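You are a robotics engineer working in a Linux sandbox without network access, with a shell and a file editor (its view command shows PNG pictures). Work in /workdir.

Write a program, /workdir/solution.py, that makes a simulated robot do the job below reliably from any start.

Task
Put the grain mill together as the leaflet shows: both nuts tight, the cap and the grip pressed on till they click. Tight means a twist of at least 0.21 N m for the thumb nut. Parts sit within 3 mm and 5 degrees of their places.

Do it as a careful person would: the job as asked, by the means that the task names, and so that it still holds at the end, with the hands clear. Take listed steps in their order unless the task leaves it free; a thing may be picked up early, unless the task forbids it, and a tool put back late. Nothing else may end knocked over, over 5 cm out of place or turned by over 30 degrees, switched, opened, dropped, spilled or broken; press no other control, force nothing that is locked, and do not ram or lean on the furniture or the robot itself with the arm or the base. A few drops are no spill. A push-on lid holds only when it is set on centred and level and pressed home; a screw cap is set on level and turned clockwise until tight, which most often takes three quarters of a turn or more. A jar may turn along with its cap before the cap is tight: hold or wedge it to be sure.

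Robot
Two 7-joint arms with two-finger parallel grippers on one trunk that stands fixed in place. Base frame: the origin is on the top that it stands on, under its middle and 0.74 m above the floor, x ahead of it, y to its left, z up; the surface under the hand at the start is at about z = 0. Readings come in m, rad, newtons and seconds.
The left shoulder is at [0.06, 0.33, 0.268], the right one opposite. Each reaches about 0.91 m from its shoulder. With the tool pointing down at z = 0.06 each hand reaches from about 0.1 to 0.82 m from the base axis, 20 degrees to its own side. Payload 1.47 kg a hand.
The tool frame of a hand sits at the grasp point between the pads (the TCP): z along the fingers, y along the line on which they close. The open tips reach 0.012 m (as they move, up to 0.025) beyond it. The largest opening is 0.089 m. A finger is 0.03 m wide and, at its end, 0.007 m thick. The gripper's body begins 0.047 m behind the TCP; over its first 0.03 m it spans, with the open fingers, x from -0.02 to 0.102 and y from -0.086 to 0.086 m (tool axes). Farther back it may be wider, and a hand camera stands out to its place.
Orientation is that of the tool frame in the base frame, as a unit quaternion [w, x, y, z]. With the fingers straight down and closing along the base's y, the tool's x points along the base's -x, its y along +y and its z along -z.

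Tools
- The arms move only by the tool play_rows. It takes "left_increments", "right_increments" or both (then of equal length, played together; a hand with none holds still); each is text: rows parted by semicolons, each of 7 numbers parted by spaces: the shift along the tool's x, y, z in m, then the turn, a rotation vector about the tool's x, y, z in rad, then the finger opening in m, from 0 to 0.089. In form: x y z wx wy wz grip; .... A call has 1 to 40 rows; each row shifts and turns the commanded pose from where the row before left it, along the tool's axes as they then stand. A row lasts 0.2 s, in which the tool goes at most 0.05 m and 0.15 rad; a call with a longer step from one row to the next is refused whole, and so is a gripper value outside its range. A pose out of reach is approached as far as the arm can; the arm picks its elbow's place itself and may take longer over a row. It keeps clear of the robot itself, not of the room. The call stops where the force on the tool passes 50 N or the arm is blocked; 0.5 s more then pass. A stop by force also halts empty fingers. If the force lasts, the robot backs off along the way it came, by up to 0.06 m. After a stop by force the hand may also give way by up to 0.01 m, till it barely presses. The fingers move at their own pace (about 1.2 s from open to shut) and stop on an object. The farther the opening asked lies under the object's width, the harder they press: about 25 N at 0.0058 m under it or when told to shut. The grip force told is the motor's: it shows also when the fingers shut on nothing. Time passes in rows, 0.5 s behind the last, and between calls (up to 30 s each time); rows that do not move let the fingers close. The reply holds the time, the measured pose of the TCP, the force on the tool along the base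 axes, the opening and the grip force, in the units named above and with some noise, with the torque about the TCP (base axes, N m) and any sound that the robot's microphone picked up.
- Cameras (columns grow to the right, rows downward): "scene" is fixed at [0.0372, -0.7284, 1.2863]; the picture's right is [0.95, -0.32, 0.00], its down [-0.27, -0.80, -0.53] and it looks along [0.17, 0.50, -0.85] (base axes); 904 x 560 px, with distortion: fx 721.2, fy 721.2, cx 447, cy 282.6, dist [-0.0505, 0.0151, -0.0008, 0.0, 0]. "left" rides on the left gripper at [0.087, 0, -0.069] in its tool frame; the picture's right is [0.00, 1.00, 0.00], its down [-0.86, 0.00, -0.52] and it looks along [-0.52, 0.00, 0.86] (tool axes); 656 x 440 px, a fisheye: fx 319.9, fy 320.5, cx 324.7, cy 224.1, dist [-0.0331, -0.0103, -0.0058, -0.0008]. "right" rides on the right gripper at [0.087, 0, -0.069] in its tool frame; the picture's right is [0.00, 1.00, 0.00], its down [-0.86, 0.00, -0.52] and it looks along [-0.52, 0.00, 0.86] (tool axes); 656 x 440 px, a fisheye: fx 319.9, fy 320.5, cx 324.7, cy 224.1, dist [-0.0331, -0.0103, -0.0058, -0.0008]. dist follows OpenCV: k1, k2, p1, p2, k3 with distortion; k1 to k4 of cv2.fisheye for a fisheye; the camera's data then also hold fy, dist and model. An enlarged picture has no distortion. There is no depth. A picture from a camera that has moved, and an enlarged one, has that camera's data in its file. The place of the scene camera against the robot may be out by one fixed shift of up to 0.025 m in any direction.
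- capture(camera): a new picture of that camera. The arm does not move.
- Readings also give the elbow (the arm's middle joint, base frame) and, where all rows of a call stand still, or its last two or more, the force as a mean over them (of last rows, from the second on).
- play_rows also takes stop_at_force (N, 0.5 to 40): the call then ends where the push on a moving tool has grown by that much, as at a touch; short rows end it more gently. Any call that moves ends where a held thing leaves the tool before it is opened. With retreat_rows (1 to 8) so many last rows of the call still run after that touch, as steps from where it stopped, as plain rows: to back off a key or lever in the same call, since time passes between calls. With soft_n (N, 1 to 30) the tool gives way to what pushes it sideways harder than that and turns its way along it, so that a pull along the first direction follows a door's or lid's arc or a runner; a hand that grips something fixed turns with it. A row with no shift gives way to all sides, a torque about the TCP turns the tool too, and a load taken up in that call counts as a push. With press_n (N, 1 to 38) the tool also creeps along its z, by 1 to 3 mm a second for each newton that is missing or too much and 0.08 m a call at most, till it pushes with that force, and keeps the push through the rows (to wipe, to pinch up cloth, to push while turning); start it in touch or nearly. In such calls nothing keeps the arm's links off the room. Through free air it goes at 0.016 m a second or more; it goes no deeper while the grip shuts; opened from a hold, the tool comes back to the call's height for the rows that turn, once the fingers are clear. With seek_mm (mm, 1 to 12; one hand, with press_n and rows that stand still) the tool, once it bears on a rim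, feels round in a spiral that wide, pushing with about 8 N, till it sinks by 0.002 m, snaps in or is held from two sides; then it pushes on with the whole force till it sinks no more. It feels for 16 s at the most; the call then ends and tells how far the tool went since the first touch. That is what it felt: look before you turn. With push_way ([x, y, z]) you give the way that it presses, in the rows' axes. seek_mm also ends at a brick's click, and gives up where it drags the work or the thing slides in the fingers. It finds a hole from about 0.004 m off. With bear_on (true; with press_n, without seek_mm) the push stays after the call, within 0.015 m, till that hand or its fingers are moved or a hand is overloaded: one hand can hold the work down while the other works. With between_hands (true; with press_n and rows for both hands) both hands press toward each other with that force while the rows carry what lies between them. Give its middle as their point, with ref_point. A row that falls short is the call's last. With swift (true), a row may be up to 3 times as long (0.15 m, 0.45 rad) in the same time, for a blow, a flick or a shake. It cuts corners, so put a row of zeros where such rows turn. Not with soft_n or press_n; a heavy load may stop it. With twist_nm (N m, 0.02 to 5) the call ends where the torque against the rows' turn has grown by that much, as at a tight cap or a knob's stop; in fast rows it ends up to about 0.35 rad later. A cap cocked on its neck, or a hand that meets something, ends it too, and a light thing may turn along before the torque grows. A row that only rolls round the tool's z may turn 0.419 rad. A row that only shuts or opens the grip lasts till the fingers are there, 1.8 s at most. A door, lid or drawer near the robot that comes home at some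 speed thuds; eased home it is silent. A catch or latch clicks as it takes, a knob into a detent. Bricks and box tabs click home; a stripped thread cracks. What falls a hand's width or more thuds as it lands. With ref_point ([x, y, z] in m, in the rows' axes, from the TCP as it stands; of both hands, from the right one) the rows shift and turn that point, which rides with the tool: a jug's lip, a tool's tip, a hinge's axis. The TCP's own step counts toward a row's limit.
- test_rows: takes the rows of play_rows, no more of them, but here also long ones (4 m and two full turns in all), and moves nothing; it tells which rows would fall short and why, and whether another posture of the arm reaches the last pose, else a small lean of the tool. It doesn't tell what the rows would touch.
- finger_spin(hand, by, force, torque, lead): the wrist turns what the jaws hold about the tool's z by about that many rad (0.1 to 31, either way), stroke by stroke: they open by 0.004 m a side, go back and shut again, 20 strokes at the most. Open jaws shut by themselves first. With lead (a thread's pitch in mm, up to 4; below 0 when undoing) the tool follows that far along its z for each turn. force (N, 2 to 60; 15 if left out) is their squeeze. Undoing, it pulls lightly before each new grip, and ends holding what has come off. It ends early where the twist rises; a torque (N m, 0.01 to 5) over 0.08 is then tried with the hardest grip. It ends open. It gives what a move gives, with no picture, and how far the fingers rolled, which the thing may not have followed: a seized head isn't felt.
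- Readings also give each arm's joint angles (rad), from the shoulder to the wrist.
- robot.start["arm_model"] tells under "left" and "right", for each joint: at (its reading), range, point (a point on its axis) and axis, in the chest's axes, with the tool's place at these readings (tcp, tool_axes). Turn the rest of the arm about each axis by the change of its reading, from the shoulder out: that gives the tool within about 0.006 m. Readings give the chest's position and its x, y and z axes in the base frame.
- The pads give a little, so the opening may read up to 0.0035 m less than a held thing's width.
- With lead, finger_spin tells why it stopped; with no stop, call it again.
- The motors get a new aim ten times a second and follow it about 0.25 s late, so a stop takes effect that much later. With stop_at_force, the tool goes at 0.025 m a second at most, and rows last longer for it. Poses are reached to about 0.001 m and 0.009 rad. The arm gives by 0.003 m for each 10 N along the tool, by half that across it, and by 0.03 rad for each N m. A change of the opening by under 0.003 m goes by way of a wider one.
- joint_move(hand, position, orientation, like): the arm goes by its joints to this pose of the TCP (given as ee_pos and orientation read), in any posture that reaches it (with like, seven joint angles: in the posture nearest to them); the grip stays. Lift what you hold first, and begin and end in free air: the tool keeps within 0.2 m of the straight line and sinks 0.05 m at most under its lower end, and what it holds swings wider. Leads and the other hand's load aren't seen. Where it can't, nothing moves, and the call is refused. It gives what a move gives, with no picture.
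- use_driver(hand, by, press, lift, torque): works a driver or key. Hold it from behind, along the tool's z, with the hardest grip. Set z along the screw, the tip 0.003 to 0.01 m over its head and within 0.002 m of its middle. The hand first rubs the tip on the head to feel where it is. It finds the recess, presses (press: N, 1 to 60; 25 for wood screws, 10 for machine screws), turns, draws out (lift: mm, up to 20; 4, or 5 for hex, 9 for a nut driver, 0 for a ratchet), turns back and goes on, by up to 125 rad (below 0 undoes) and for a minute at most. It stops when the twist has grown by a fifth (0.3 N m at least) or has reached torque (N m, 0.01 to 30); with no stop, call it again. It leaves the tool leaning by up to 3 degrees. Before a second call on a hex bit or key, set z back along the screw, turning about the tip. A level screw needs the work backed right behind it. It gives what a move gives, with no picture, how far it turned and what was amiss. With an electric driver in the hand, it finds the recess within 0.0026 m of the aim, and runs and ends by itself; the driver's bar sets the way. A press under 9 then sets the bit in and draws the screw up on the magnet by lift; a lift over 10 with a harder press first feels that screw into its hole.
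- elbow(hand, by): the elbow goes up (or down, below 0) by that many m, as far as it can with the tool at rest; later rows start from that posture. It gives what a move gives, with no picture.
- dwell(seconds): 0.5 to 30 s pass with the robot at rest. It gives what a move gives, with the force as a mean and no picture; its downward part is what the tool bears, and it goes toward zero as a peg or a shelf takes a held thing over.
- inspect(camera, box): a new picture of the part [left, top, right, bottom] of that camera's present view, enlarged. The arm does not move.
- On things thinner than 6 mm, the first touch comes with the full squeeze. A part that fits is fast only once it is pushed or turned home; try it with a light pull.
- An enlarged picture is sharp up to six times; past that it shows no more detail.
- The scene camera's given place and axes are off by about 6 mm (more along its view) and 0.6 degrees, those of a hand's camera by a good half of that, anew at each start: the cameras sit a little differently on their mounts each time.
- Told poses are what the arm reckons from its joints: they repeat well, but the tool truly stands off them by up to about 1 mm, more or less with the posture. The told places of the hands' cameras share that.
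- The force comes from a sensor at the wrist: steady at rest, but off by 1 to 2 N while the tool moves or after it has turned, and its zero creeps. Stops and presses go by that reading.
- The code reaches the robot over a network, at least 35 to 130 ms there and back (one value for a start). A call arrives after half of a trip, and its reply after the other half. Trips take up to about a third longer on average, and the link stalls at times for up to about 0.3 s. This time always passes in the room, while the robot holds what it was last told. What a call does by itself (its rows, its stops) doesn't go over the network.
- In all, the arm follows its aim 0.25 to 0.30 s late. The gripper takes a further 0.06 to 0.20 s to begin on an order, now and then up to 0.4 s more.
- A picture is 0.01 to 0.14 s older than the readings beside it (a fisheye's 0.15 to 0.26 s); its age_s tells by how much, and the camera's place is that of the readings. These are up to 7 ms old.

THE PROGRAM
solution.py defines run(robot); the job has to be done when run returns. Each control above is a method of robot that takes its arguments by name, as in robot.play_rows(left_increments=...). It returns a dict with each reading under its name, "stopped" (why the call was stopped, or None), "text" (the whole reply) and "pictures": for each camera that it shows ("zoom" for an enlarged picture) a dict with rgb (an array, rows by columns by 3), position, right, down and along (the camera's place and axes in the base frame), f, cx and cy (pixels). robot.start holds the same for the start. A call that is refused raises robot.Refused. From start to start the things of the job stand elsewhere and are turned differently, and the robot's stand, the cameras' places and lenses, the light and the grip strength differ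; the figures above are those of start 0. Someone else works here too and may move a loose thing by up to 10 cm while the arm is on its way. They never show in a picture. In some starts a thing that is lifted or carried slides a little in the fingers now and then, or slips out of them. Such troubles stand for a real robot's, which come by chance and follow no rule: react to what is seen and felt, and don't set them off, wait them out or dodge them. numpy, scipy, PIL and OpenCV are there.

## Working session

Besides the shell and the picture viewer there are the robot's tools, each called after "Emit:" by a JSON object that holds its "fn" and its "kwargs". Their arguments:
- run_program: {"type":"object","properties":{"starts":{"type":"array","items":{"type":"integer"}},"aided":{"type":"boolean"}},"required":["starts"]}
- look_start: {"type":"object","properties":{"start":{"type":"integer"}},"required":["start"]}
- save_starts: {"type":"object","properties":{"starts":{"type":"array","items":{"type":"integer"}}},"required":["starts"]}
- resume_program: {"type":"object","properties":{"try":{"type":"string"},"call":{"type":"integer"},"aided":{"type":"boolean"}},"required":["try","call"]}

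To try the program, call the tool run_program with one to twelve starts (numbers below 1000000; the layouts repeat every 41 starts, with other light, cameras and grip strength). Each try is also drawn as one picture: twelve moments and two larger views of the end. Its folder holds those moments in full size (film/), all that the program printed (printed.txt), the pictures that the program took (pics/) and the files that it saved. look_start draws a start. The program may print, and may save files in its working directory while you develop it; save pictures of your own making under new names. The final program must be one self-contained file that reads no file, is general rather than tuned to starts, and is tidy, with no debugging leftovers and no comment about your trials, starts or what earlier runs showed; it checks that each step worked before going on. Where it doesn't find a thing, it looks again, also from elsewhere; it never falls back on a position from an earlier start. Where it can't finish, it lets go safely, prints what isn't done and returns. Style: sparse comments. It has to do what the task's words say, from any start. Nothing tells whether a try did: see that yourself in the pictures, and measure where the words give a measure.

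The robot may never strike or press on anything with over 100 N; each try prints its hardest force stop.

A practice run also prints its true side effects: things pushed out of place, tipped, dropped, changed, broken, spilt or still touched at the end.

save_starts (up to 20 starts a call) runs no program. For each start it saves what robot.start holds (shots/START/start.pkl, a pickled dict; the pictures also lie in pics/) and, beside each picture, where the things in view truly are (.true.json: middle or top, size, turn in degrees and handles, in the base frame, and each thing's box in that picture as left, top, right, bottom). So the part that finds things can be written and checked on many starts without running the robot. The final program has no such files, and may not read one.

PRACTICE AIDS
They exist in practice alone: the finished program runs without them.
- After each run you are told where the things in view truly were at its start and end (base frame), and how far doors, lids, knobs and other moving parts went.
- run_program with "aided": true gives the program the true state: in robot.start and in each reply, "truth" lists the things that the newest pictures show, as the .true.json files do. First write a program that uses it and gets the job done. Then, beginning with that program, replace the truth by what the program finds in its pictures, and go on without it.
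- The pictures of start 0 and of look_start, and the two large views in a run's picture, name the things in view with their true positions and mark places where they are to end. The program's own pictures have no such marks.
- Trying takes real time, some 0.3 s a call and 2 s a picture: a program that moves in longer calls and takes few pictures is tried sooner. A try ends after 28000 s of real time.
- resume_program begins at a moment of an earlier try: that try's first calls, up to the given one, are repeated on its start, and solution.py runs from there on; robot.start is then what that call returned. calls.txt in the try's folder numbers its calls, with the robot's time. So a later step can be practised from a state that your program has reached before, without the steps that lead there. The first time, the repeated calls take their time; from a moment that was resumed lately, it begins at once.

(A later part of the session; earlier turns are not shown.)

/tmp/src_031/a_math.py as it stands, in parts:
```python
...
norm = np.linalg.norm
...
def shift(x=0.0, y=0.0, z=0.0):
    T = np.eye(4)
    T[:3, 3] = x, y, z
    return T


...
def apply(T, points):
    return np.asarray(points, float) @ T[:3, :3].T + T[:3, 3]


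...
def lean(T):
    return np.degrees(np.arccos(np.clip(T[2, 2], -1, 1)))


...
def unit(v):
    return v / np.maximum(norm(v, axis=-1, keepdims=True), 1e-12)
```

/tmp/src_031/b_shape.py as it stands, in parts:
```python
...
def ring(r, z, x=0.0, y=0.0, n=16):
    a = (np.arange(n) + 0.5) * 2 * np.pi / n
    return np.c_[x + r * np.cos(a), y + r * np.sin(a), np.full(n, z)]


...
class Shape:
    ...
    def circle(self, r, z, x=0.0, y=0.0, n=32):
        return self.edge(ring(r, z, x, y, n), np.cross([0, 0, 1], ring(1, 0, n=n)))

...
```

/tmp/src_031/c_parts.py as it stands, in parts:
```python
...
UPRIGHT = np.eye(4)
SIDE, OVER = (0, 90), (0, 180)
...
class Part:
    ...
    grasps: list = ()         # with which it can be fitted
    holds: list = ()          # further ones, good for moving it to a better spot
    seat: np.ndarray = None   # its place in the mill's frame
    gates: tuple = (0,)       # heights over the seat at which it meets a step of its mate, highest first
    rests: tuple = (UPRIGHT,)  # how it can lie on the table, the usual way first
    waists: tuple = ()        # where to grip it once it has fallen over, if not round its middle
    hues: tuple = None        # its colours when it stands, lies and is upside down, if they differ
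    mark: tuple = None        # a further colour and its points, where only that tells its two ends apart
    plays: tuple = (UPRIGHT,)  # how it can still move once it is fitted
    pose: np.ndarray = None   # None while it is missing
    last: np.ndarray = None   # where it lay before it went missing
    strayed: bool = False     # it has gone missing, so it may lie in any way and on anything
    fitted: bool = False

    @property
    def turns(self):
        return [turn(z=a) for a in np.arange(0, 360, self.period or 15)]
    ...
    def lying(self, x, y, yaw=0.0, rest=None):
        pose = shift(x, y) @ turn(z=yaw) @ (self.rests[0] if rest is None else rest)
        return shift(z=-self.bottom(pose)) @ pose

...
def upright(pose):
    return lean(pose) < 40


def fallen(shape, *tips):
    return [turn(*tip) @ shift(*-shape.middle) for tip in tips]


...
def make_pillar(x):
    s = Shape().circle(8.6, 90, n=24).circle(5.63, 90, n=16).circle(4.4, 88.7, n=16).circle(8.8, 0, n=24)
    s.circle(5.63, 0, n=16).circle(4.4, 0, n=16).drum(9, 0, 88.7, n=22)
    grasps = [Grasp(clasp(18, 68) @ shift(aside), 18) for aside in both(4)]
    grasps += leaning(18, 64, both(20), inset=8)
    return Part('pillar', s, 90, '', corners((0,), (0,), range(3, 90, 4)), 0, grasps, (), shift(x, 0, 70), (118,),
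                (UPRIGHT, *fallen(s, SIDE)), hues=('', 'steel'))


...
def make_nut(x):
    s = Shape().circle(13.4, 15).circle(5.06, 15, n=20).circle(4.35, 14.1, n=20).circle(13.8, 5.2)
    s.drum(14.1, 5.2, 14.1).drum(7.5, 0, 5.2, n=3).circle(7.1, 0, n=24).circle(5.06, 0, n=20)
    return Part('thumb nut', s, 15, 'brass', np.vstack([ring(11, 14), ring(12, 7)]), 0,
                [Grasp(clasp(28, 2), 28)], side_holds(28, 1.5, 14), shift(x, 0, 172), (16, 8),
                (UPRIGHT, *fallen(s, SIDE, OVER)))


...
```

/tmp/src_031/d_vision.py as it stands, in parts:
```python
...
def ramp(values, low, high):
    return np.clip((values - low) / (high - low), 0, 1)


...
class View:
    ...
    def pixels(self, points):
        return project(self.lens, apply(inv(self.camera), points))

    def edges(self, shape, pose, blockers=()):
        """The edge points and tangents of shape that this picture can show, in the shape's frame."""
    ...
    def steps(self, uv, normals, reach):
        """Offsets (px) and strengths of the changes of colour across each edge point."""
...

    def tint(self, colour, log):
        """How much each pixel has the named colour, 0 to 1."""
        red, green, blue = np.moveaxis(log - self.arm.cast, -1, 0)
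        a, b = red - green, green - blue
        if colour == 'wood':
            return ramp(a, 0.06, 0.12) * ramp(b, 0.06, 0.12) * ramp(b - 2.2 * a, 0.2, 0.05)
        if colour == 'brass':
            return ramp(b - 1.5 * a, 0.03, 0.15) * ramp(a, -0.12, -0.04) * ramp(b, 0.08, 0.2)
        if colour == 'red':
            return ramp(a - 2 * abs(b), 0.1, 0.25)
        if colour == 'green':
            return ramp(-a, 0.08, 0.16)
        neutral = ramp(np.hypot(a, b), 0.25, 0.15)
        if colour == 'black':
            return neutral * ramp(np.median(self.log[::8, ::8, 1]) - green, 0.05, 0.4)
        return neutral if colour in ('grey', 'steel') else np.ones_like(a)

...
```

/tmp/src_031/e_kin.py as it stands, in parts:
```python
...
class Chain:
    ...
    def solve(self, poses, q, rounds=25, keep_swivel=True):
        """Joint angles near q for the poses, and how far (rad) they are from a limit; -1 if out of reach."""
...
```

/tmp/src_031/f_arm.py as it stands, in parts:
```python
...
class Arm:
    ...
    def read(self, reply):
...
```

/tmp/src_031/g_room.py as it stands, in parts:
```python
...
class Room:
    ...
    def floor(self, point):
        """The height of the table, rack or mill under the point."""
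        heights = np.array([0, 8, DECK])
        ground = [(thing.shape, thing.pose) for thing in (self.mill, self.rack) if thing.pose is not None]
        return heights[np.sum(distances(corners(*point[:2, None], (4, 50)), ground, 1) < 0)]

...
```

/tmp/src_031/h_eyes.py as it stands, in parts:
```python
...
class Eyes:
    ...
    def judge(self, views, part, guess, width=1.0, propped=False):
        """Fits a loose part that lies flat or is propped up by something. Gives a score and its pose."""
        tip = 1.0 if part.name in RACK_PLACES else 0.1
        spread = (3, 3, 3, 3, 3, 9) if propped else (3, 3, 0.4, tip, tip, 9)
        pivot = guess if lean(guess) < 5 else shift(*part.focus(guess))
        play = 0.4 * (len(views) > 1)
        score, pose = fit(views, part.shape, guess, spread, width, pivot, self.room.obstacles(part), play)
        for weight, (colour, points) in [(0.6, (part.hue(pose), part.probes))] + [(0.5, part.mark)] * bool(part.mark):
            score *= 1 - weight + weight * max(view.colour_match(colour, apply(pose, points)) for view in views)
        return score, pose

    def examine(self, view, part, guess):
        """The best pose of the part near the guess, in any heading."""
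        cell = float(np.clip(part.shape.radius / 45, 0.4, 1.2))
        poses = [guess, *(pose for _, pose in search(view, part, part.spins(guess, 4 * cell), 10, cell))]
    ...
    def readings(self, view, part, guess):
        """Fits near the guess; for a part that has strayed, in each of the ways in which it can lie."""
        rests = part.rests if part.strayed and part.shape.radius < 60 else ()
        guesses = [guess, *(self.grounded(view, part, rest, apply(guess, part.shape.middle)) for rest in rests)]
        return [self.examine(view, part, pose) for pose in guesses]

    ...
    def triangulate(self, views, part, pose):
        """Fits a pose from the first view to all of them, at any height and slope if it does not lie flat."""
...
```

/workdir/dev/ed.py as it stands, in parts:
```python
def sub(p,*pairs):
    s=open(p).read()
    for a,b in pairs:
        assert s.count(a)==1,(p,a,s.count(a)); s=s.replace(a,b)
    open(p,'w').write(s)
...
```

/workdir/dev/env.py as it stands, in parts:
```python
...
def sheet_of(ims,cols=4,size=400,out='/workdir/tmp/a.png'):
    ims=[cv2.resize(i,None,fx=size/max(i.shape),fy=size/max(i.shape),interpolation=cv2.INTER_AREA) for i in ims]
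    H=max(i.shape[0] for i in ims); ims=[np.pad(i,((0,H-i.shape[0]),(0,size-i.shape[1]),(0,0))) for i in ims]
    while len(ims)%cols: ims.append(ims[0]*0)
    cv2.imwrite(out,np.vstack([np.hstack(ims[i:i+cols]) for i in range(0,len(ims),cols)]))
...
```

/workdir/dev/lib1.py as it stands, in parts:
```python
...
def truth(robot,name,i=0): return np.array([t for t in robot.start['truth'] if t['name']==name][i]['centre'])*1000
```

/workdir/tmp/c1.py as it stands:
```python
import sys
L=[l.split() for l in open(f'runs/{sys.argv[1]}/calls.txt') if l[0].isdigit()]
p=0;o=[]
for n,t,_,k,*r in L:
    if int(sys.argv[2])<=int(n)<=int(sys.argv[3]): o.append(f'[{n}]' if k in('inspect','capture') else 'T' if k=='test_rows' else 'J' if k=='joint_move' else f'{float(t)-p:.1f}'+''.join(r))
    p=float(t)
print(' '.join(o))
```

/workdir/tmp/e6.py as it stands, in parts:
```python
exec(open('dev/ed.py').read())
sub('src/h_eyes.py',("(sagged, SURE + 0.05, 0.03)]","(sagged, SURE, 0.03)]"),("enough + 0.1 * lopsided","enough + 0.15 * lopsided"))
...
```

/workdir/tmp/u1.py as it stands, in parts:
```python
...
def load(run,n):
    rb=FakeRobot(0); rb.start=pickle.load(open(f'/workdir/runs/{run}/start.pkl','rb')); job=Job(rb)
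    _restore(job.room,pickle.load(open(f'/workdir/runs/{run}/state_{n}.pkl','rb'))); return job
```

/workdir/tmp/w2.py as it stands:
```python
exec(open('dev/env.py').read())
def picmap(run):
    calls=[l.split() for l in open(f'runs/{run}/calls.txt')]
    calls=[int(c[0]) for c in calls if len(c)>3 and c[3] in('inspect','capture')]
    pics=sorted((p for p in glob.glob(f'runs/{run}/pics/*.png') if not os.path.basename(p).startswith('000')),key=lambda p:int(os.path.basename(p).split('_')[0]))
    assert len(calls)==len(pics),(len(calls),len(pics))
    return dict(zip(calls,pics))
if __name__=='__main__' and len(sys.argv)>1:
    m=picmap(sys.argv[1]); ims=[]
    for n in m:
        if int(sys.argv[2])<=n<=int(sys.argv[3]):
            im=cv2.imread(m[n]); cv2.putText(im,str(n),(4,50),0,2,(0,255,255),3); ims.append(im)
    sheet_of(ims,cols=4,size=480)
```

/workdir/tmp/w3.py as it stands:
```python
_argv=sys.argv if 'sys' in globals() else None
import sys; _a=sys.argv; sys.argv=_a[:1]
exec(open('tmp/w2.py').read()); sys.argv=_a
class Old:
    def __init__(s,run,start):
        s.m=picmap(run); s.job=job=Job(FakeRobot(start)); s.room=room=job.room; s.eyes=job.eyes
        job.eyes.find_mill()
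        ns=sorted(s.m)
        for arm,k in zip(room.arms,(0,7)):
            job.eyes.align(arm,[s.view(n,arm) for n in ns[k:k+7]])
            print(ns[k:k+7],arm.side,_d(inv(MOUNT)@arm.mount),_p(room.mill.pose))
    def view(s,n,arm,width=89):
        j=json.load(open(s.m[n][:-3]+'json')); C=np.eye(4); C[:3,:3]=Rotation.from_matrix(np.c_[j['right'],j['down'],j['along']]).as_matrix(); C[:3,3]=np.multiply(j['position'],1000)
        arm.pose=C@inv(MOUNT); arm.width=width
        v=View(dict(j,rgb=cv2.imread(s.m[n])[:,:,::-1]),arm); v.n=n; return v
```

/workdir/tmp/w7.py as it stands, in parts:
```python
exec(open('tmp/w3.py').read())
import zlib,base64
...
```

```bash
cd /workdir; sed -n 236,330p src/h_eyes.py; sed -n 420,510p src/i_job.py
```

```text
        """Searches round centre for those of the wanted things that have no pose."""
        view, doubts, known = arm.capture(), [], len(self.maybes)
        hints = [(score, part, pose) for part in wanted if part.pose is None
                 for score, pose in self.hints(view, part, centre, reach) if score > 0.45]
        for _, part, guess in sorted(hints, key=lambda hint: -hint[0]):
            if part.pose is None and self.free(part, guess) and self.in_sight(arm, part, guess, self.room.rack):
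                score, pose = self.identify(arm, part, guess)
                if score > SURE and not part.strayed and self.free(part, pose):
                    self.settle(part, pose)
                elif promising(part, score):
                    doubts.append((score, part, pose))
        for _, part, guess in sorted(doubts, key=lambda doubt: -doubt[0])[:len(wanted) + 4]:
            checked = any(other is part and norm(part.focus(pose) - part.focus(guess)) < 12
                          for _, other, pose in self.maybes[known:])
            if part.pose is None and self.free(part, guess) and not checked:
                with contextlib.suppress(Trouble):
                    score, pose = self.verify(part, guess)
                    self.maybes.append((score, part, pose))
                    self.accept(SURE if part.strayed else SURE - 0.11)

    def accept(self, least):
        for score, part, pose in sorted(self.maybes, key=lambda maybe: -maybe[0]):
            if score > least and part.pose is None and self.free(part, pose):
                self.settle(part, pose)

    def settle(self, thing, pose):
        thing.pose = shift(z=max(0, -thing.bottom(pose))) @ pose
        if thing is self.room.rack:
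            for name, places in RACK_PLACES.items():
                for part, place in zip((p for p in self.room.parts if p.name == name), places):
                    part.pose = part.pose if part.fitted else pose @ place

    def survey(self, wanted, first=()):
        """Looks over the table, spot by spot and then again from other sides, till all wanted things are found."""
        x, y = self.room.mill.pose[:2, 3]
        spots = [(x + dx, y + dy) for dx, dy in ((20, -280), (-170, -160), (170, -40), (-170, 130), (10, 330),
                                                 (210, 250), (-180, 430), (-150, -450), (140, -450), (240, 450))]
        self.maybes = []
        for side, distance in ((None, 340), (180, 280), (90, 280), (0, 280)):
            for spot in (*first, *spots):
                if all(part.pose is not None for part in wanted) or self.room.overdue():
                    return
                with contextlib.suppress(Trouble):
                    self.scan(self.look_at((*spot[:2], 0), distance, side), spot, 190, wanted)
            self.accept(SURE - 0.07)

    def explore(self):
        room = self.room
        self.find_mill()
        for arm in room.arms:
            self.calibrate(arm)
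        self.survey([room.rack, *(part for part in room.parts if part.name not in RACK_PLACES)])

    def review(self, spot):
        """Checks the loose parts round the spot, and searches for all that are missing."""
        room = self.room
        arm = self.look_at((*spot[:2], 0))
        for part in room.loose():
            if norm(part.pose[:2, 3] - spot[:2]) < 190 and self.in_sight(arm, part, part.pose):
                try:
                    self.track(arm, part, SURE if part.strayed else LIKELY)
                except Lost:
                    part.lose()
        missing = [part for part in room.parts if part.pose is None]
        places = [part.last[:3, 3] for part in missing if part.last is not None]
        self.survey(missing, [spot, *(place for place in places if norm((place - spot)[:2]) > 80)])

    def close_up(self, arm, part, pose, margin=10.0):
        return arm.zoom(apply(pose, part.shape.middle), 1.1 * part.shape.radius + margin)

    def track(self, arm, part, least=LIKELY):
        """Measures a loose part anew, as it may have been moved."""
        view = self.close_up(arm, part, part.pose, 15)
        results = [self.judge([view], part, part.pose, 1.5)]
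        if results[0][0] < SURE + 0.1:
            results += [self.judge([view], part, shift(*way) @ part.pose, 1.5) for way in ring(2.5, 0, n=6)]
            results.append(self.examine(view, part, part.pose))
        score, pose = best_of(results)
        if score < least:
            raise Lost('it is no longer where it was')
        self.settle(part, part.nearest(pose, part.pose))

    def sight_load(self, arm, wide=True):
        """Measures how the part sits in the fingers: it may have slid down, swung round the pads or, if it is
        held by one side, sagged round the tips."""
        part, lopsided = arm.load, abs(apply(arm.hold, arm.load.shape.middle)[1]) > 20
        view = self.close_up(arm, part, arm.pose @ arm.hold)
        pads = shift(z=tip_reach(arm.width) if lopsided else 12)
        spread = (0.7, 0.3, 0.7, 2 if lopsided else 0.3, 1.5, 1.0)
        step = min(4.0, np.degrees(2.5 / norm(apply(arm.hold, part.shape.hull), axis=1).max()))

        def attempt(slide, swing, sag=0):
            start = arm.pose @ pads @ turn(x=sag) @ shift(*slide) @ turn(y=swing) @ inv(pads) @ arm.hold
            score, pose = fit([view], part.shape, start, spread, 1.2 + lopsided, arm.pose @ pads)
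            if part.vivid and norm(slide) > 7:

    def fetch(self, part):
        """Takes the part up, moving things aside if need be. Gives the stance for fitting it."""
        arm = self.room.active
        if arm.load is part:
            return cheapest([stance for stance in self.placings(part, [arm.grasp]).values() if stance.arm is arm])
        self.clear_mill(part)
        for _ in range(5):
            plan = self.plan(part, part.pose)
            if not plan:
                self.make_room(part)
            elif plan[1].cost < AWKWARD or not self.move_aside(part, plan[1].cost - 5):
                self.pick(part, *plan[:2])
                return plan[2]
        raise Trouble('no hand can take it to its place')

    def fit_drawer(self, drawer):
        room = self.room
        if not room.on_course(drawer, drawer.pose):
            goal = self.fetch(drawer)
            room.go(goal)
            self.slide_in(goal)
        self.push_home(drawer)

    def fit_part(self, part):
        room = self.room
        if part.name == 'meal drawer':
            return self.fit_drawer(part)
        if part in room.loose() and room.on_course(part, part.pose):
            grasps = {stance: key[1] for key, stance in self.placings(part, part.grasps, picking_legs).items()}
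            goal = cheapest(grasps)
            self.take(part, grasps[goal], goal)
            course = self.course(part, part.nearest(room.seat(part), part.pose))
        else:
            goal = self.fetch(part)
            room.go(goal)
            course = self.line_up(part, goal)
        methods = {'thumb nut': self.screw_on, 'spindle cap': self.click_on, 'crank grip': self.click_on}
        methods.get(part.name, self.insert)(goal.arm, part, course)
        self.confirm(goal.arm, part)

    def let_go(self, keep=None):
        """Draws the working hand back and sets down what it holds."""
        room, arm = self.room, self.room.active
        if not arm.load:
            arm.set_grip(arm.width + 12)
        arm.retreat()
        part = arm.load
        if part and part is not keep:
            origins = [] if room.on_course(part, part.last) else [arm.grasp]
            back = self.options(part, origins, part.alike(part.last), picking_legs).get((arm, arm.grasp))
            self.set_down(cheapest(filter(None, [back or self.free_spot(part, arm, arm.grasp, False)])))
        if not arm.load:
            arm.set_grip(OPEN)

    def recover(self, part, trouble):
        spot = self.room.active.pose[:3, 3]
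        self.room.dead_ends.append(self.room.stance)
        self.let_go(keep=part if part.name == 'spindle' else None)
        if isinstance(trouble, Lost) and not self.room.active.load:
            self.eyes.review(spot)

    def assemble(self):
        room = self.room
        for part in room.parts:
            trouble, tries, room.begun = None, 0, room.clock()
            while not part.fitted:
                if tries == TRIES or room.overdue():
                    raise Trouble(f'{part.name}: {trouble}')
                try:
                    if trouble:
                        self.recover(part, trouble)
                    if part.pose is None:
                        raise Lost('it was not found')
                    self.fit_part(part)
                except self.mishaps as error:
                    trouble, tries = error, tries + 1


def run(robot):
    job = Job(robot)
    room = job.room
    try:
        job.eyes.explore()
        job.assemble()
    except job.mishaps as trouble:
        print(f'Stopped ({trouble}). Not fitted:', ', '.join(part.name for part in room.parts if not part.fitted))
        with contextlib.suppress(*job.mishaps):
            job.let_go()
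    with contextlib.suppress(*job.mishaps):
        room.go(room.rest(room.active))
```

```bash
cd /workdir; sed -i "s|pics=sorted(p for p in glob.glob(f'runs/{run}/pics/\*.png') if not os.path.basename(p).startswith('000'))|pics=sorted((p for p in glob.glob(f'runs/{run}/pics/*.png') if not os.path.basename(p).startswith('000')),key=lambda p:int(os.path.basename(p).split('_')[0]))|" tmp/w2.py
cat > tmp/n1.py <<'E'
exec(open('tmp/w3.py').read())
m=picmap('031_start38')
ns=[n for n in m if 700<=n<=745]
print(ns)
ims=[]
for n in ns:
    im=cv2.imread(m[n]); cv2.putText(im,str(n),(4,50),0,2,(0,255,255),3); ims.append(im)
print(sheet_of(ims,cols=4,size=420))
E
python3 tmp/n1.py; python3 tmp/c1.py 031_start38 700 735; grep -n "def sheet_of" -A8 dev/env.py
```

```text
[700, 701, 702, 703, 704, 705, 706, 708, 713, 715, 718, 720, 726, 727, 729, 730]
None
[700] [701] [702] [703] [704] [705] [706] J [708] J J J J [713] J [715] J T [718] 2.4 [720] 3.6 1.6 3.5 J T [726] [727] 3.3 [729] [730] 6.0 1.2 1.4 0.9 1.4
26:def sheet_of(ims,cols=4,size=400,out='/workdir/tmp/a.png'):
27-    ims=[cv2.resize(i,None,fx=size/max(i.shape),fy=size/max(i.shape),interpolation=cv2.INTER_AREA) for i in ims]
28-    H=max(i.shape[0] for i in ims); ims=[np.pad(i,((0,H-i.shape[0]),(0,size-i.shape[1]),(0,0))) for i in ims]
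29-    while len(ims)%cols: ims.append(ims[0]*0)
30-    cv2.imwrite(out,np.vstack([np.hstack(ims[i:i+cols]) for i in range(0,len(ims),cols)]))
31-def true_job(s):
32-    rb=FakeRobot(s); job=Job(rb); room=job.room; job.eyes.find_mill(); T=truth(s); room.mill.pose=shift(2,1)@room.mill.pose
33-    for a in room.arms: a.base=room.mill.pose
34-    br=[t for t in T if t['name']=='bridge bar'][0]
```

View /workdir/tmp/a.png

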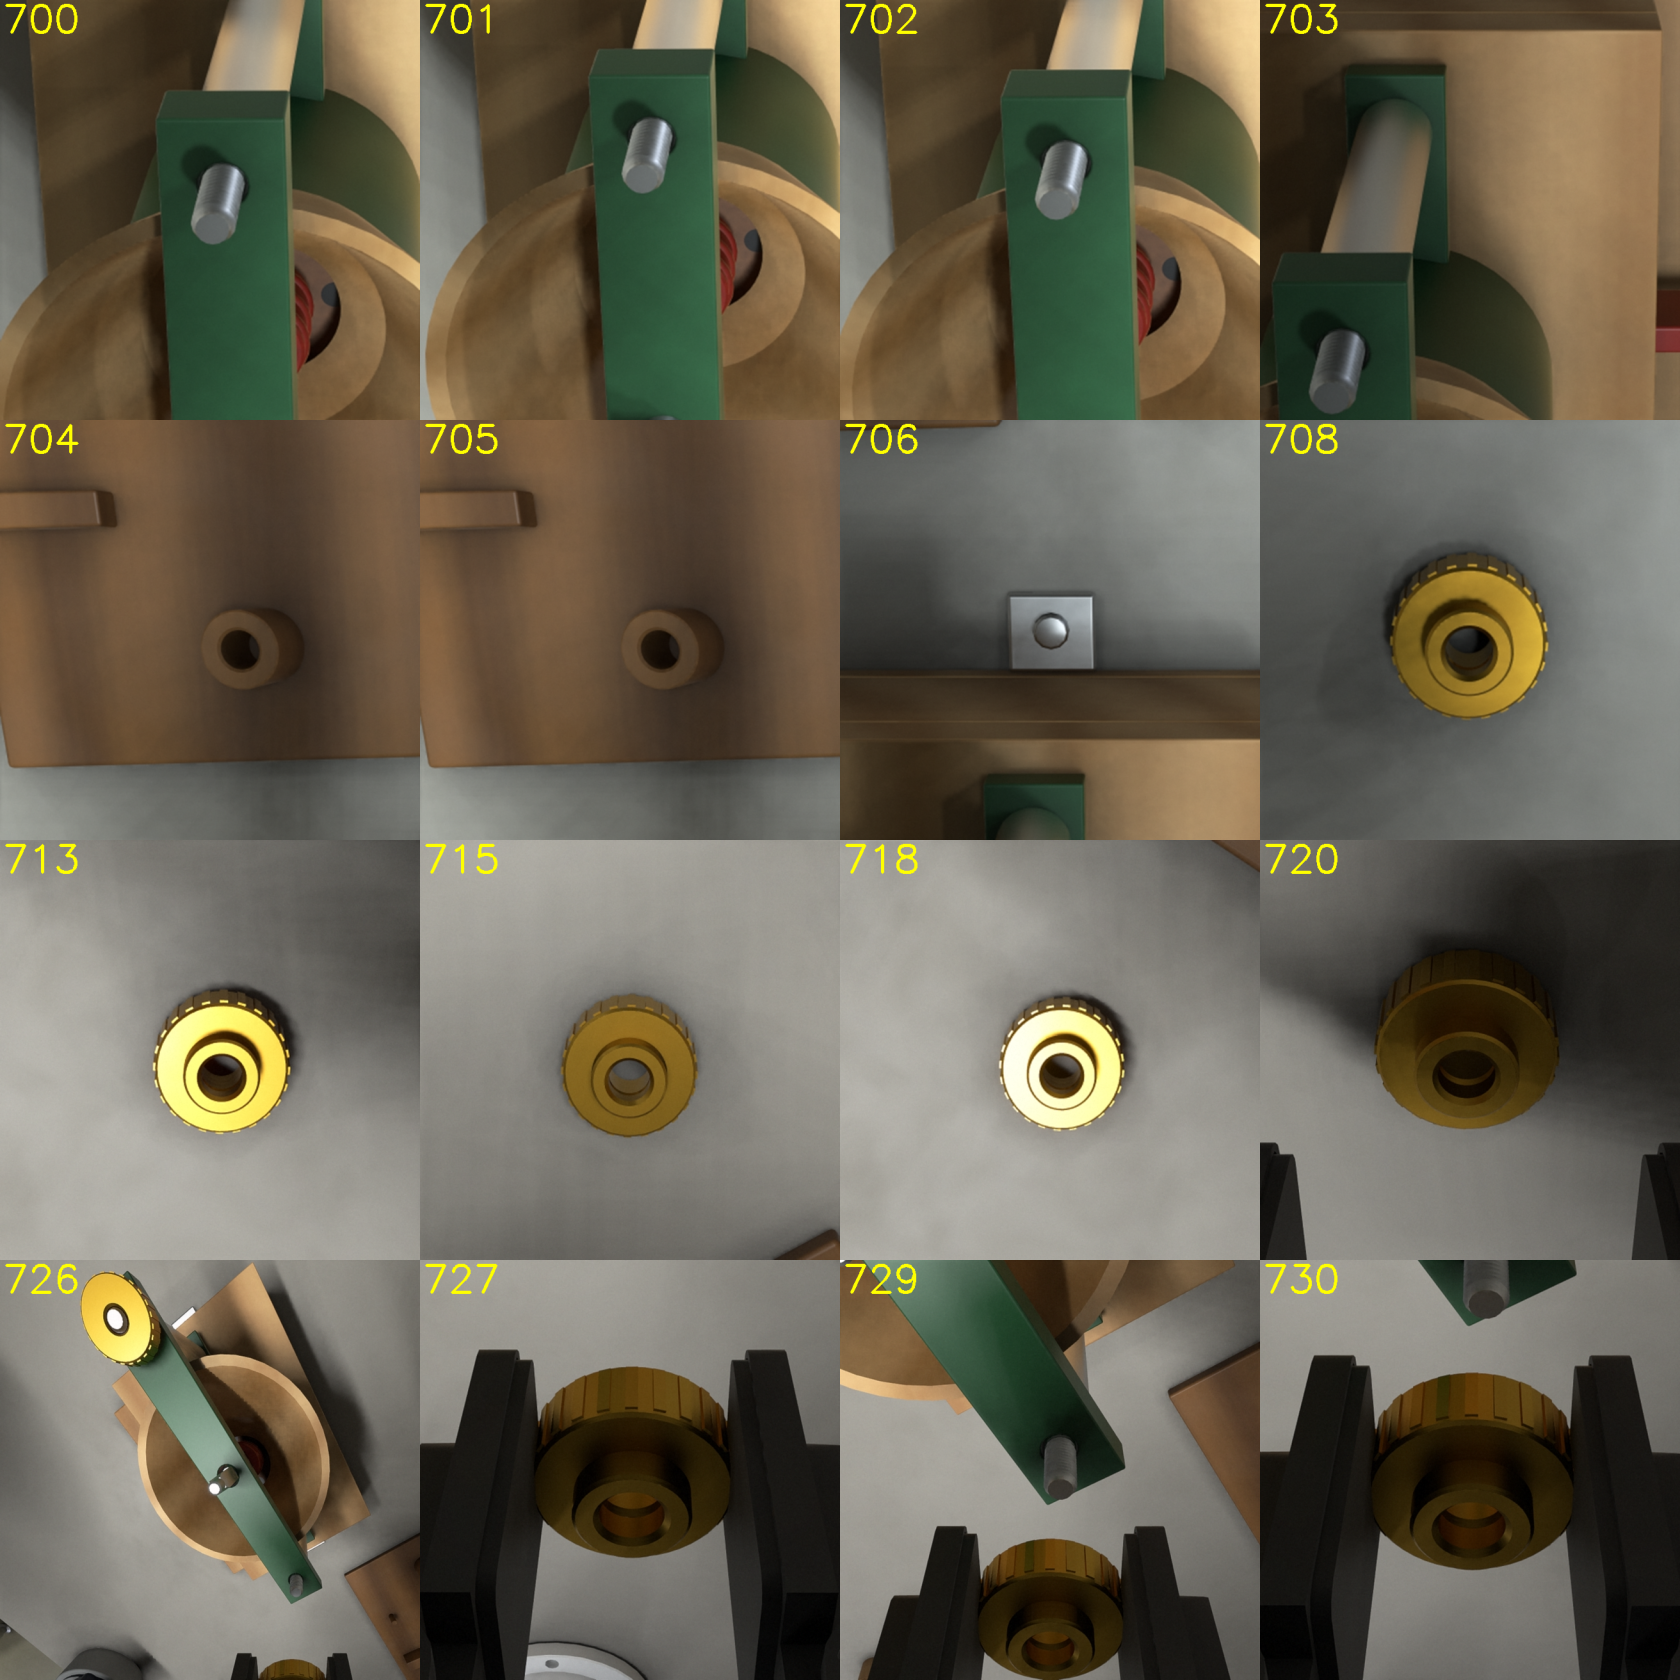

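```bash
cd /workdir; cat > tmp/n2.py <<'E'
exec(open('tmp/w3.py').read())
import pickle
o=Old('031_start38',38)
room,eyes=o.room,o.eyes
part=room.parts[12]; part.strayed=True
for p in room.parts: p.pose=None
calls={int(l.split()[0]):l for l in open('runs/031_start38/calls.txt') if l.split() and l.split()[0].isdigit()}
vs=[]
for n in (708,713,715):
    print(calls[n][:100].strip())
    arm=[a for a in room.arms if a.side in calls[n]][0]
    vs.append(o.view(n,arm))
A=np.zeros((3,3));b=np.zeros(3)
for v in vs:
    c=v.camera; d=c[:3,:3]@unit(np.array([(v.size[0]/2-v.lens['cx'])/v.lens['f'],(v.size[1]/2-v.lens['cy'])/v.lens['f'],1])); P=np.eye(3)-np.outer(d,d); A+=P; b+=P@c[:3,3]
pt=np.linalg.solve(A,b); print(pt, room.floor(pt))
guess=shift(z=room.floor(pt))@part.lying(*pt[:2])
ims=[]
res=eyes.readings(vs[0],part,guess)
for s,p in res:
    s2,p2=eyes.triangulate(vs,part,p)
    print(round(s,3),round(lean(p)),p[:3,3].round(1),'->',round(s2,3),p2[:3,3].round(1),[len(v.edges(part.shape,p2)[0]) for v in vs])
    if lean(p2)<10 or lean(p2)>170:
      for v in vs:
        im=np.ascontiguousarray(v.lens['rgb'][:,:,::-1])
        for u in v.pixels(apply(p2,v.edges(part.shape,p2)[0])): cv2.circle(im,tuple(int(x) for x in u),2,(0,0,255),-1)
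        h,w=im.shape[:2]; ims.append(im[h//4:-h//4,w//4:-w//4])
sheet_of(ims,cols=3,size=450,out='/workdir/tmp/b.png')
E
time python3 tmp/n2.py
```

```text
[3, 5, 7, 9, 11, 13, 15] left [-2.24  2.46 -4.02] [ 0.04  0.24 -0.  ] (357.56 136.72 0.41 h-90.2 l0.1)
[19, 21, 23, 25, 27, 29, 31] right [ 1.21 -1.93 -5.13] [ 0.08 -0.14 -0.04] (358.94 135.50 -0.15 h-90.0 l0.0)
708 1319.8 s inspect
Traceback (most recent call last):
  File "/workdir/tmp/n2.py", line 11, in <module>
    arm=[a for a in room.arms if a.side in calls[n]][0]
        ~~~~~~~~~~~~~~~~~~~~~~~~~~~~~~~~~~~~~~~~~~~~^^^
IndexError: list index out of range

real	0m6.557s
user	0m7.206s
sys	0m0.605s
```

View /workdir/tmp/b.png

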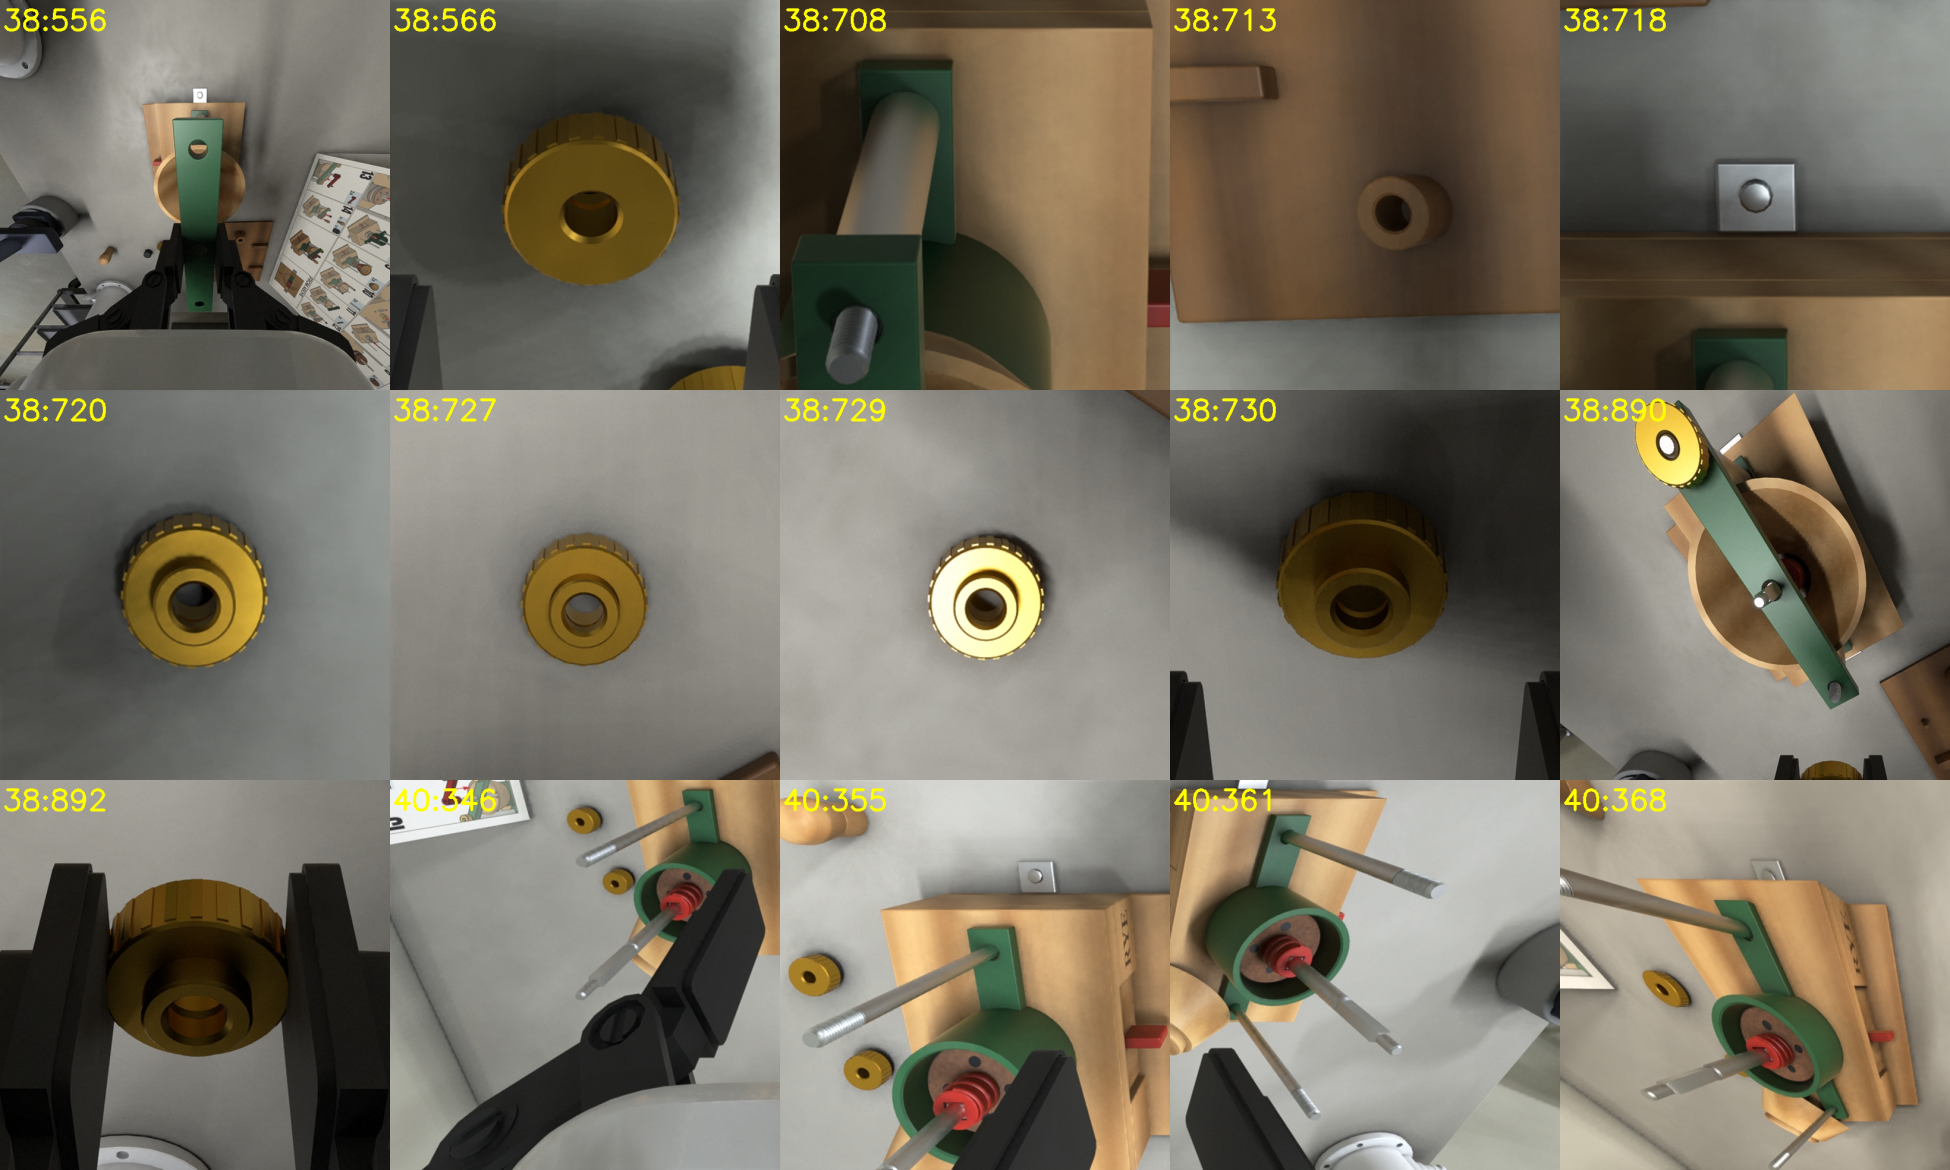

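```bash
cd /workdir; sed -i "s|arm=\[a for a in room.arms if a.side in calls\[n\]\]\[0\]|arm=room.arms[int(sys.argv[1][len(vs)])]|; s|out='/workdir/tmp/b.png'|out='/workdir/tmp/b%s.png'%sys.argv[1]|" tmp/n2.py; for c in 011 100 000 111; do (python3 tmp/n2.py $c | tail -5 > tmp/o$c.txt) & done; wait; tail tmp/o011.txt tmp/o100.txt tmp/o000.txt tmp/o111.txt
```

```text
==> tmp/o011.txt <==
[312.16 -47.28  -1.72] 0
0.711 0 [312.  -47.5   0. ] -> 0.499 [312.4 -48.2  -0.2] [99, 98, 100]
0.711 0 [312.  -47.5   0. ] -> 0.499 [312.4 -48.2  -0.2] [99, 98, 100]
0.489 90 [315.4 -63.1  13.8] -> 0.387 [315.4 -63.1  13.8] [47, 43, 50]
0.632 180 [312.2 -47.3  14.2] -> 0.555 [312.4 -48.   14.3] [100, 100, 100]

==> tmp/o100.txt <==
[311.13 -50.4    3.74] 0
0.683 0 [310.3 -53.7   0. ] -> 0.45 [310.6 -53.4   0.1] [98, 100, 100]
0.683 0 [310.3 -53.7   0. ] -> 0.45 [310.6 -53.4   0.1] [98, 100, 100]
0.496 90 [317.2 -66.7  13.9] -> 0.387 [317.4 -66.6  13.8] [42, 35, 51]
0.678 180 [310.4 -51.9  14. ] -> 0.457 [310.2 -51.7  14. ] [100, 102, 100]

==> tmp/o000.txt <==
[311.67 -48.8    8.96] 0
0.663 0 [311.8 -48.9   0.1] -> 0.512 [312.  -49.2   0.4] [100, 99, 100]
0.663 0 [311.8 -48.9   0.1] -> 0.512 [312.  -49.2   0.4] [100, 99, 100]
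0.497 90 [305.7 -61.9  13.8] -> 0.395 [306.3 -62.   13.8] [45, 55, 39]
0.688 180 [312.  -47.   14.1] -> 0.481 [311.9 -47.1  14.2] [100, 98, 100]

==> tmp/o111.txt <==
[311.63 -48.88  -6.99] 0
0.693 0 [310.3 -53.7   0. ] -> 0.409 [310.2 -53.7   0. ] [100, 99, 99]
0.693 0 [310.3 -53.7   0. ] -> 0.409 [310.2 -53.7   0. ] [100, 99, 99]
0.563 90 [317.3 -66.7  13.8] -> 0.357 [317.2 -66.7  13.8] [45, 37, 47]
0.614 180 [310.6 -52.5  14.2] -> 0.436 [310.8 -51.9  14. ] [100, 102, 102]
```

View /workdir/tmp/b011.png

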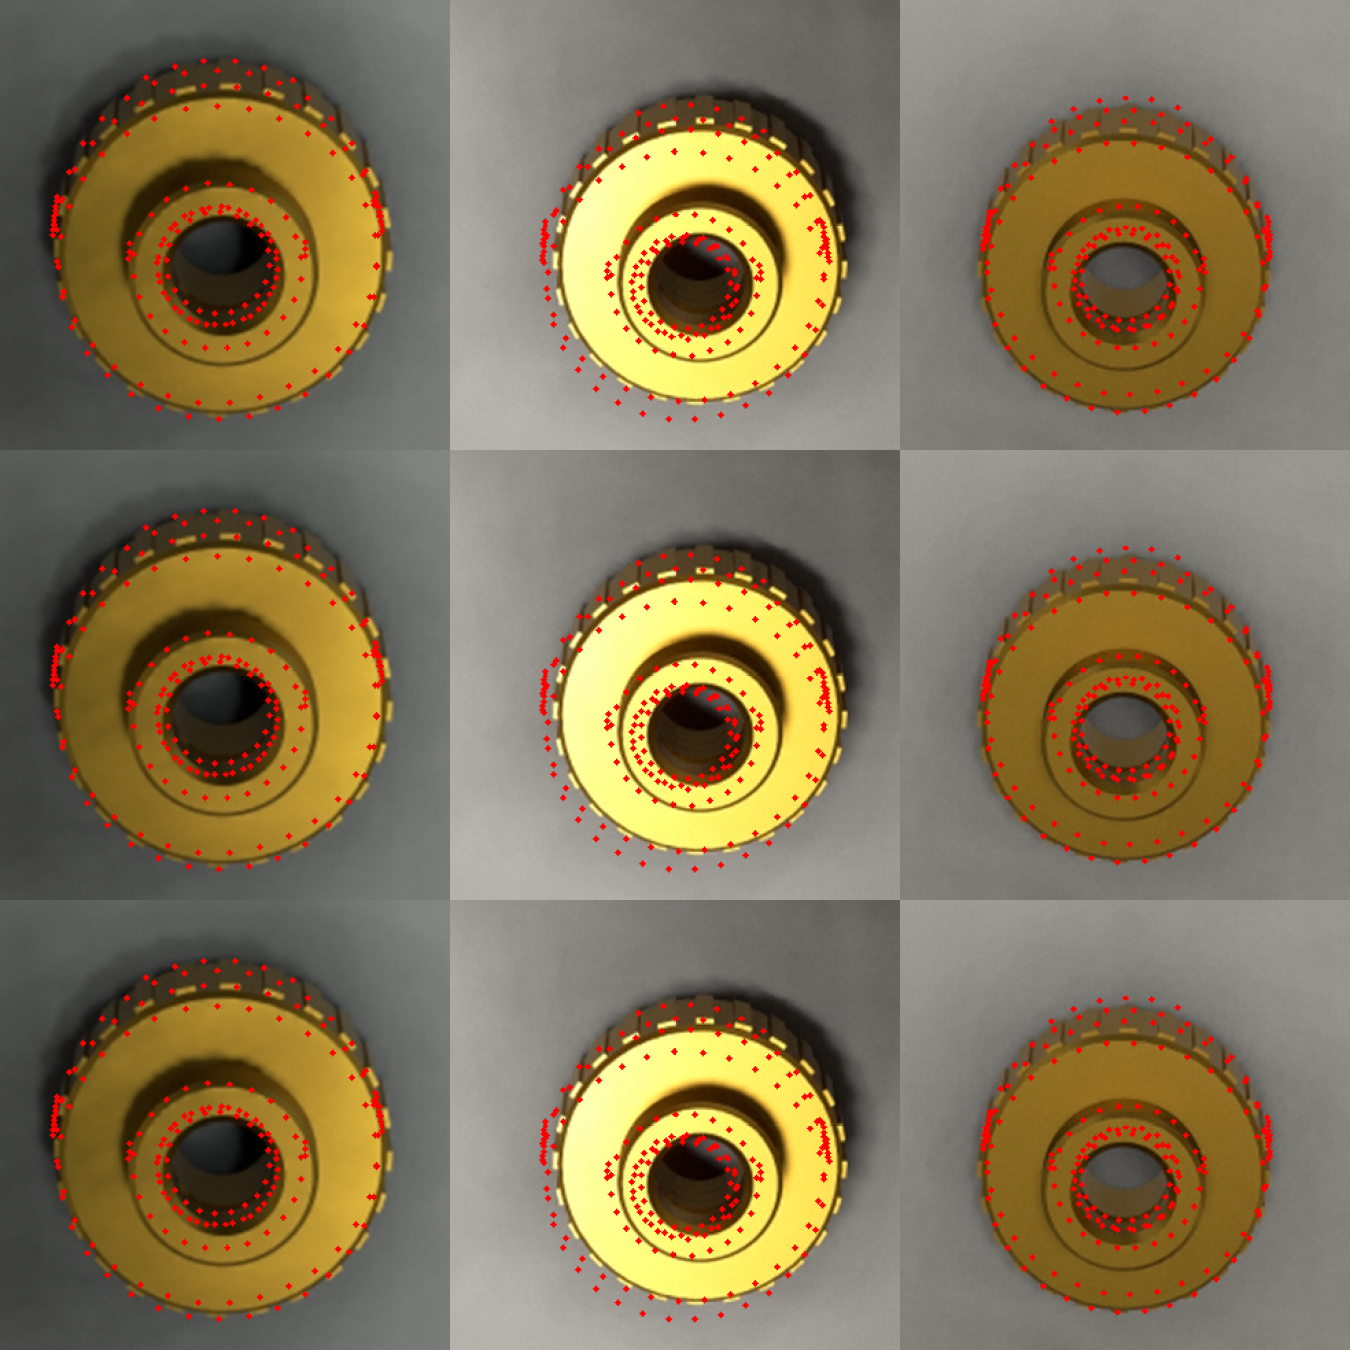

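```bash
cd /workdir; grep -n "def crowding" -A16 src/g_room.py; cat > tmp/e9.py <<'E'
exec(open('dev/ed.py').read())
sub('src/c_parts.py',
("    plays: tuple = (UPRIGHT,)  #","    plain: np.ndarray = None  # a ring on its top that is smooth, where its underside has an edge\n    plays: tuple = (UPRIGHT,)  #"),
("shift(x, 0, 172), (16, 8),\n                (UPRIGHT, *fallen(s, SIDE, OVER)))","shift(x, 0, 172), (16, 8),\n                (UPRIGHT, *fallen(s, SIDE, OVER)), plain=ring(8, 15))"),
("(UPRIGHT, *fallen(s, SIDE)), hues=('', 'steel'))","(UPRIGHT, *fallen(s, SIDE)), [(0, 0, 45), (0, 0, 68), (0, 0, 24)], ('', 'steel'))"))
sub('src/d_vision.py',
("    def tint(self, colour, log):",'''    def rimmed(self, points):
        """How much of a ring of points runs along an edge, 0 to 1."""
        uv = self.pixels(points)
        spokes = uv - uv.mean(0)
        return float(self.steps(uv, unit(spokes), int(0.22 * norm(spokes, axis=1).mean()))[1].max(1).mean())

    def tint(self, colour, log):'''))
sub('src/h_eyes.py',
("for view in views)\n        return score, pose\n\n    def examine","""for view in views)
        if part.strayed and part.plain is not None and upright(pose):
            score *= 1 - 0.5 * ramp(np.mean([view.rimmed(apply(pose, part.plain)) for view in views]), 0.45, 0.7)
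        return score, pose

    def examine"""))
E
python3 tmp/e9.py; ./build.sh
cat > tmp/n3.py <<'E'
exec(open('tmp/w3.py').read())
st=int(sys.argv[1]); o=Old(f'031_start{st}',st); room,eyes=o.room,o.eyes
part=room.parts[12]
T=[t for t in truth(st) if 'nut' in t['name']]
out=[]
for n,f in o.m.items():
    if 'zoom' not in f: continue
    j=json.load(open(f[:-3]+'json')); c=np.multiply(j['position'],1000)
    for t in T:
        pt=np.multiply(t.get('middle',t.get('top')),1000); d=pt-c
        if norm(np.cross(d,j['along']))<12 and n<670 and len(out)<6:
            r=[]
            for arm in room.arms:
                v=o.view(n,arm); s,p=eyes.examine(v,part,part.lying(*pt[:2])); r.append((round(s,2),round(v.rimmed(apply(p,part.plain)),2)))
            out.append((n,)+tuple(map(float,max(r))))
print('UP',st,out)
E
for c in 001 010; do (python3 tmp/n2.py $c | tail -4 > tmp/o$c.txt) & done; for s in 38 34 40; do (timeout 40 python3 tmp/n3.py $s 2>&1| tail -1) & done; wait; tail tmp/o001.txt tmp/o010.txt; ls shots | tr '\n' ' '
```

```text
164:    def crowding(self, leg, opening, obstacles):
165-        """The cost of the hand's nearness to the obstacles along a leg."""
166-        cloud, obstacles = gripper(opening).cloud, obstacles + self.keep_out
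167-        tools = (tool for upper, lower in zip(leg[-2::-1], leg[::-1]) for tool in between(lower, upper, 6))
168-        tool, least = leg[-1], 12 * (apply(leg[-1], cloud)[:, 2].min() > 0.3)
169-        while tool is not None and least > 0.3:
170-            gap = self.hand_gaps([tool], cloud, obstacles, 50)[0]
171-            tool, least = next(itertools.islice(tools, max(0, int(gap / 6)), None), None), min(least, gap)
172-        return 8 * ramp(least, 12, 0) ** 2 if least > 0.3 else np.inf
173-
174-    def screened(self, hand, point, obstacles):
175-        """True if something stands between the hand's camera and the point."""
176-        return distances(np.linspace(apply(hand, MOUNT[:3, 3]), point, 40), obstacles, 1).min() < 0
177-
178-    def scraping(self, leg, cloud, obstacles):
179-        """The same for a held part, which may touch things where the leg ends."""
180-        tools = [tool for upper, lower in zip(leg, leg[1:]) for tool in between(upper, lower, 18)]
2146 solution.py
TypeError: unsupported operand type(s) for *: 'NoneType' and 'int'
TypeError: unsupported operand type(s) for *: 'NoneType' and 'int'
TypeError: unsupported operand type(s) for *: 'NoneType' and 'int'
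==> tmp/o001.txt <==
0.323 0 [311.9 -48.8   0.1] -> 0.296 [311.8 -48.9   0.3] [98, 100, 100]
0.323 0 [311.9 -48.8   0.1] -> 0.296 [311.8 -48.9   0.3] [98, 100, 100]
0.47 90 [315.6 -63.   13.9] -> 0.383 [315.4 -63.1  13.9] [49, 42, 51]
0.691 180 [312.  -47.   14.1] -> 0.529 [311.9 -47.3  14.2] [100, 98, 100]

==> tmp/o010.txt <==
0.332 0 [311.9 -48.9   0.2] -> 0.272 [312.6 -49.3   0.1] [98, 100, 100]
0.332 0 [311.9 -48.9   0.2] -> 0.272 [312.6 -49.3   0.1] [98, 100, 100]
0.495 90 [312.4 -43.4  13.8] -> 0.373 [312.8 -43.4  13.7] [52, 42, 44]
0.614 180 [312.2 -47.3  14.2] -> 0.494 [312.5 -48.   14.3] [100, 100, 100]
0 1 10 11 12 13 14 15 16 17 18 19 2 23 27 3 34 38 4 40 5 6 7 8 9 
```

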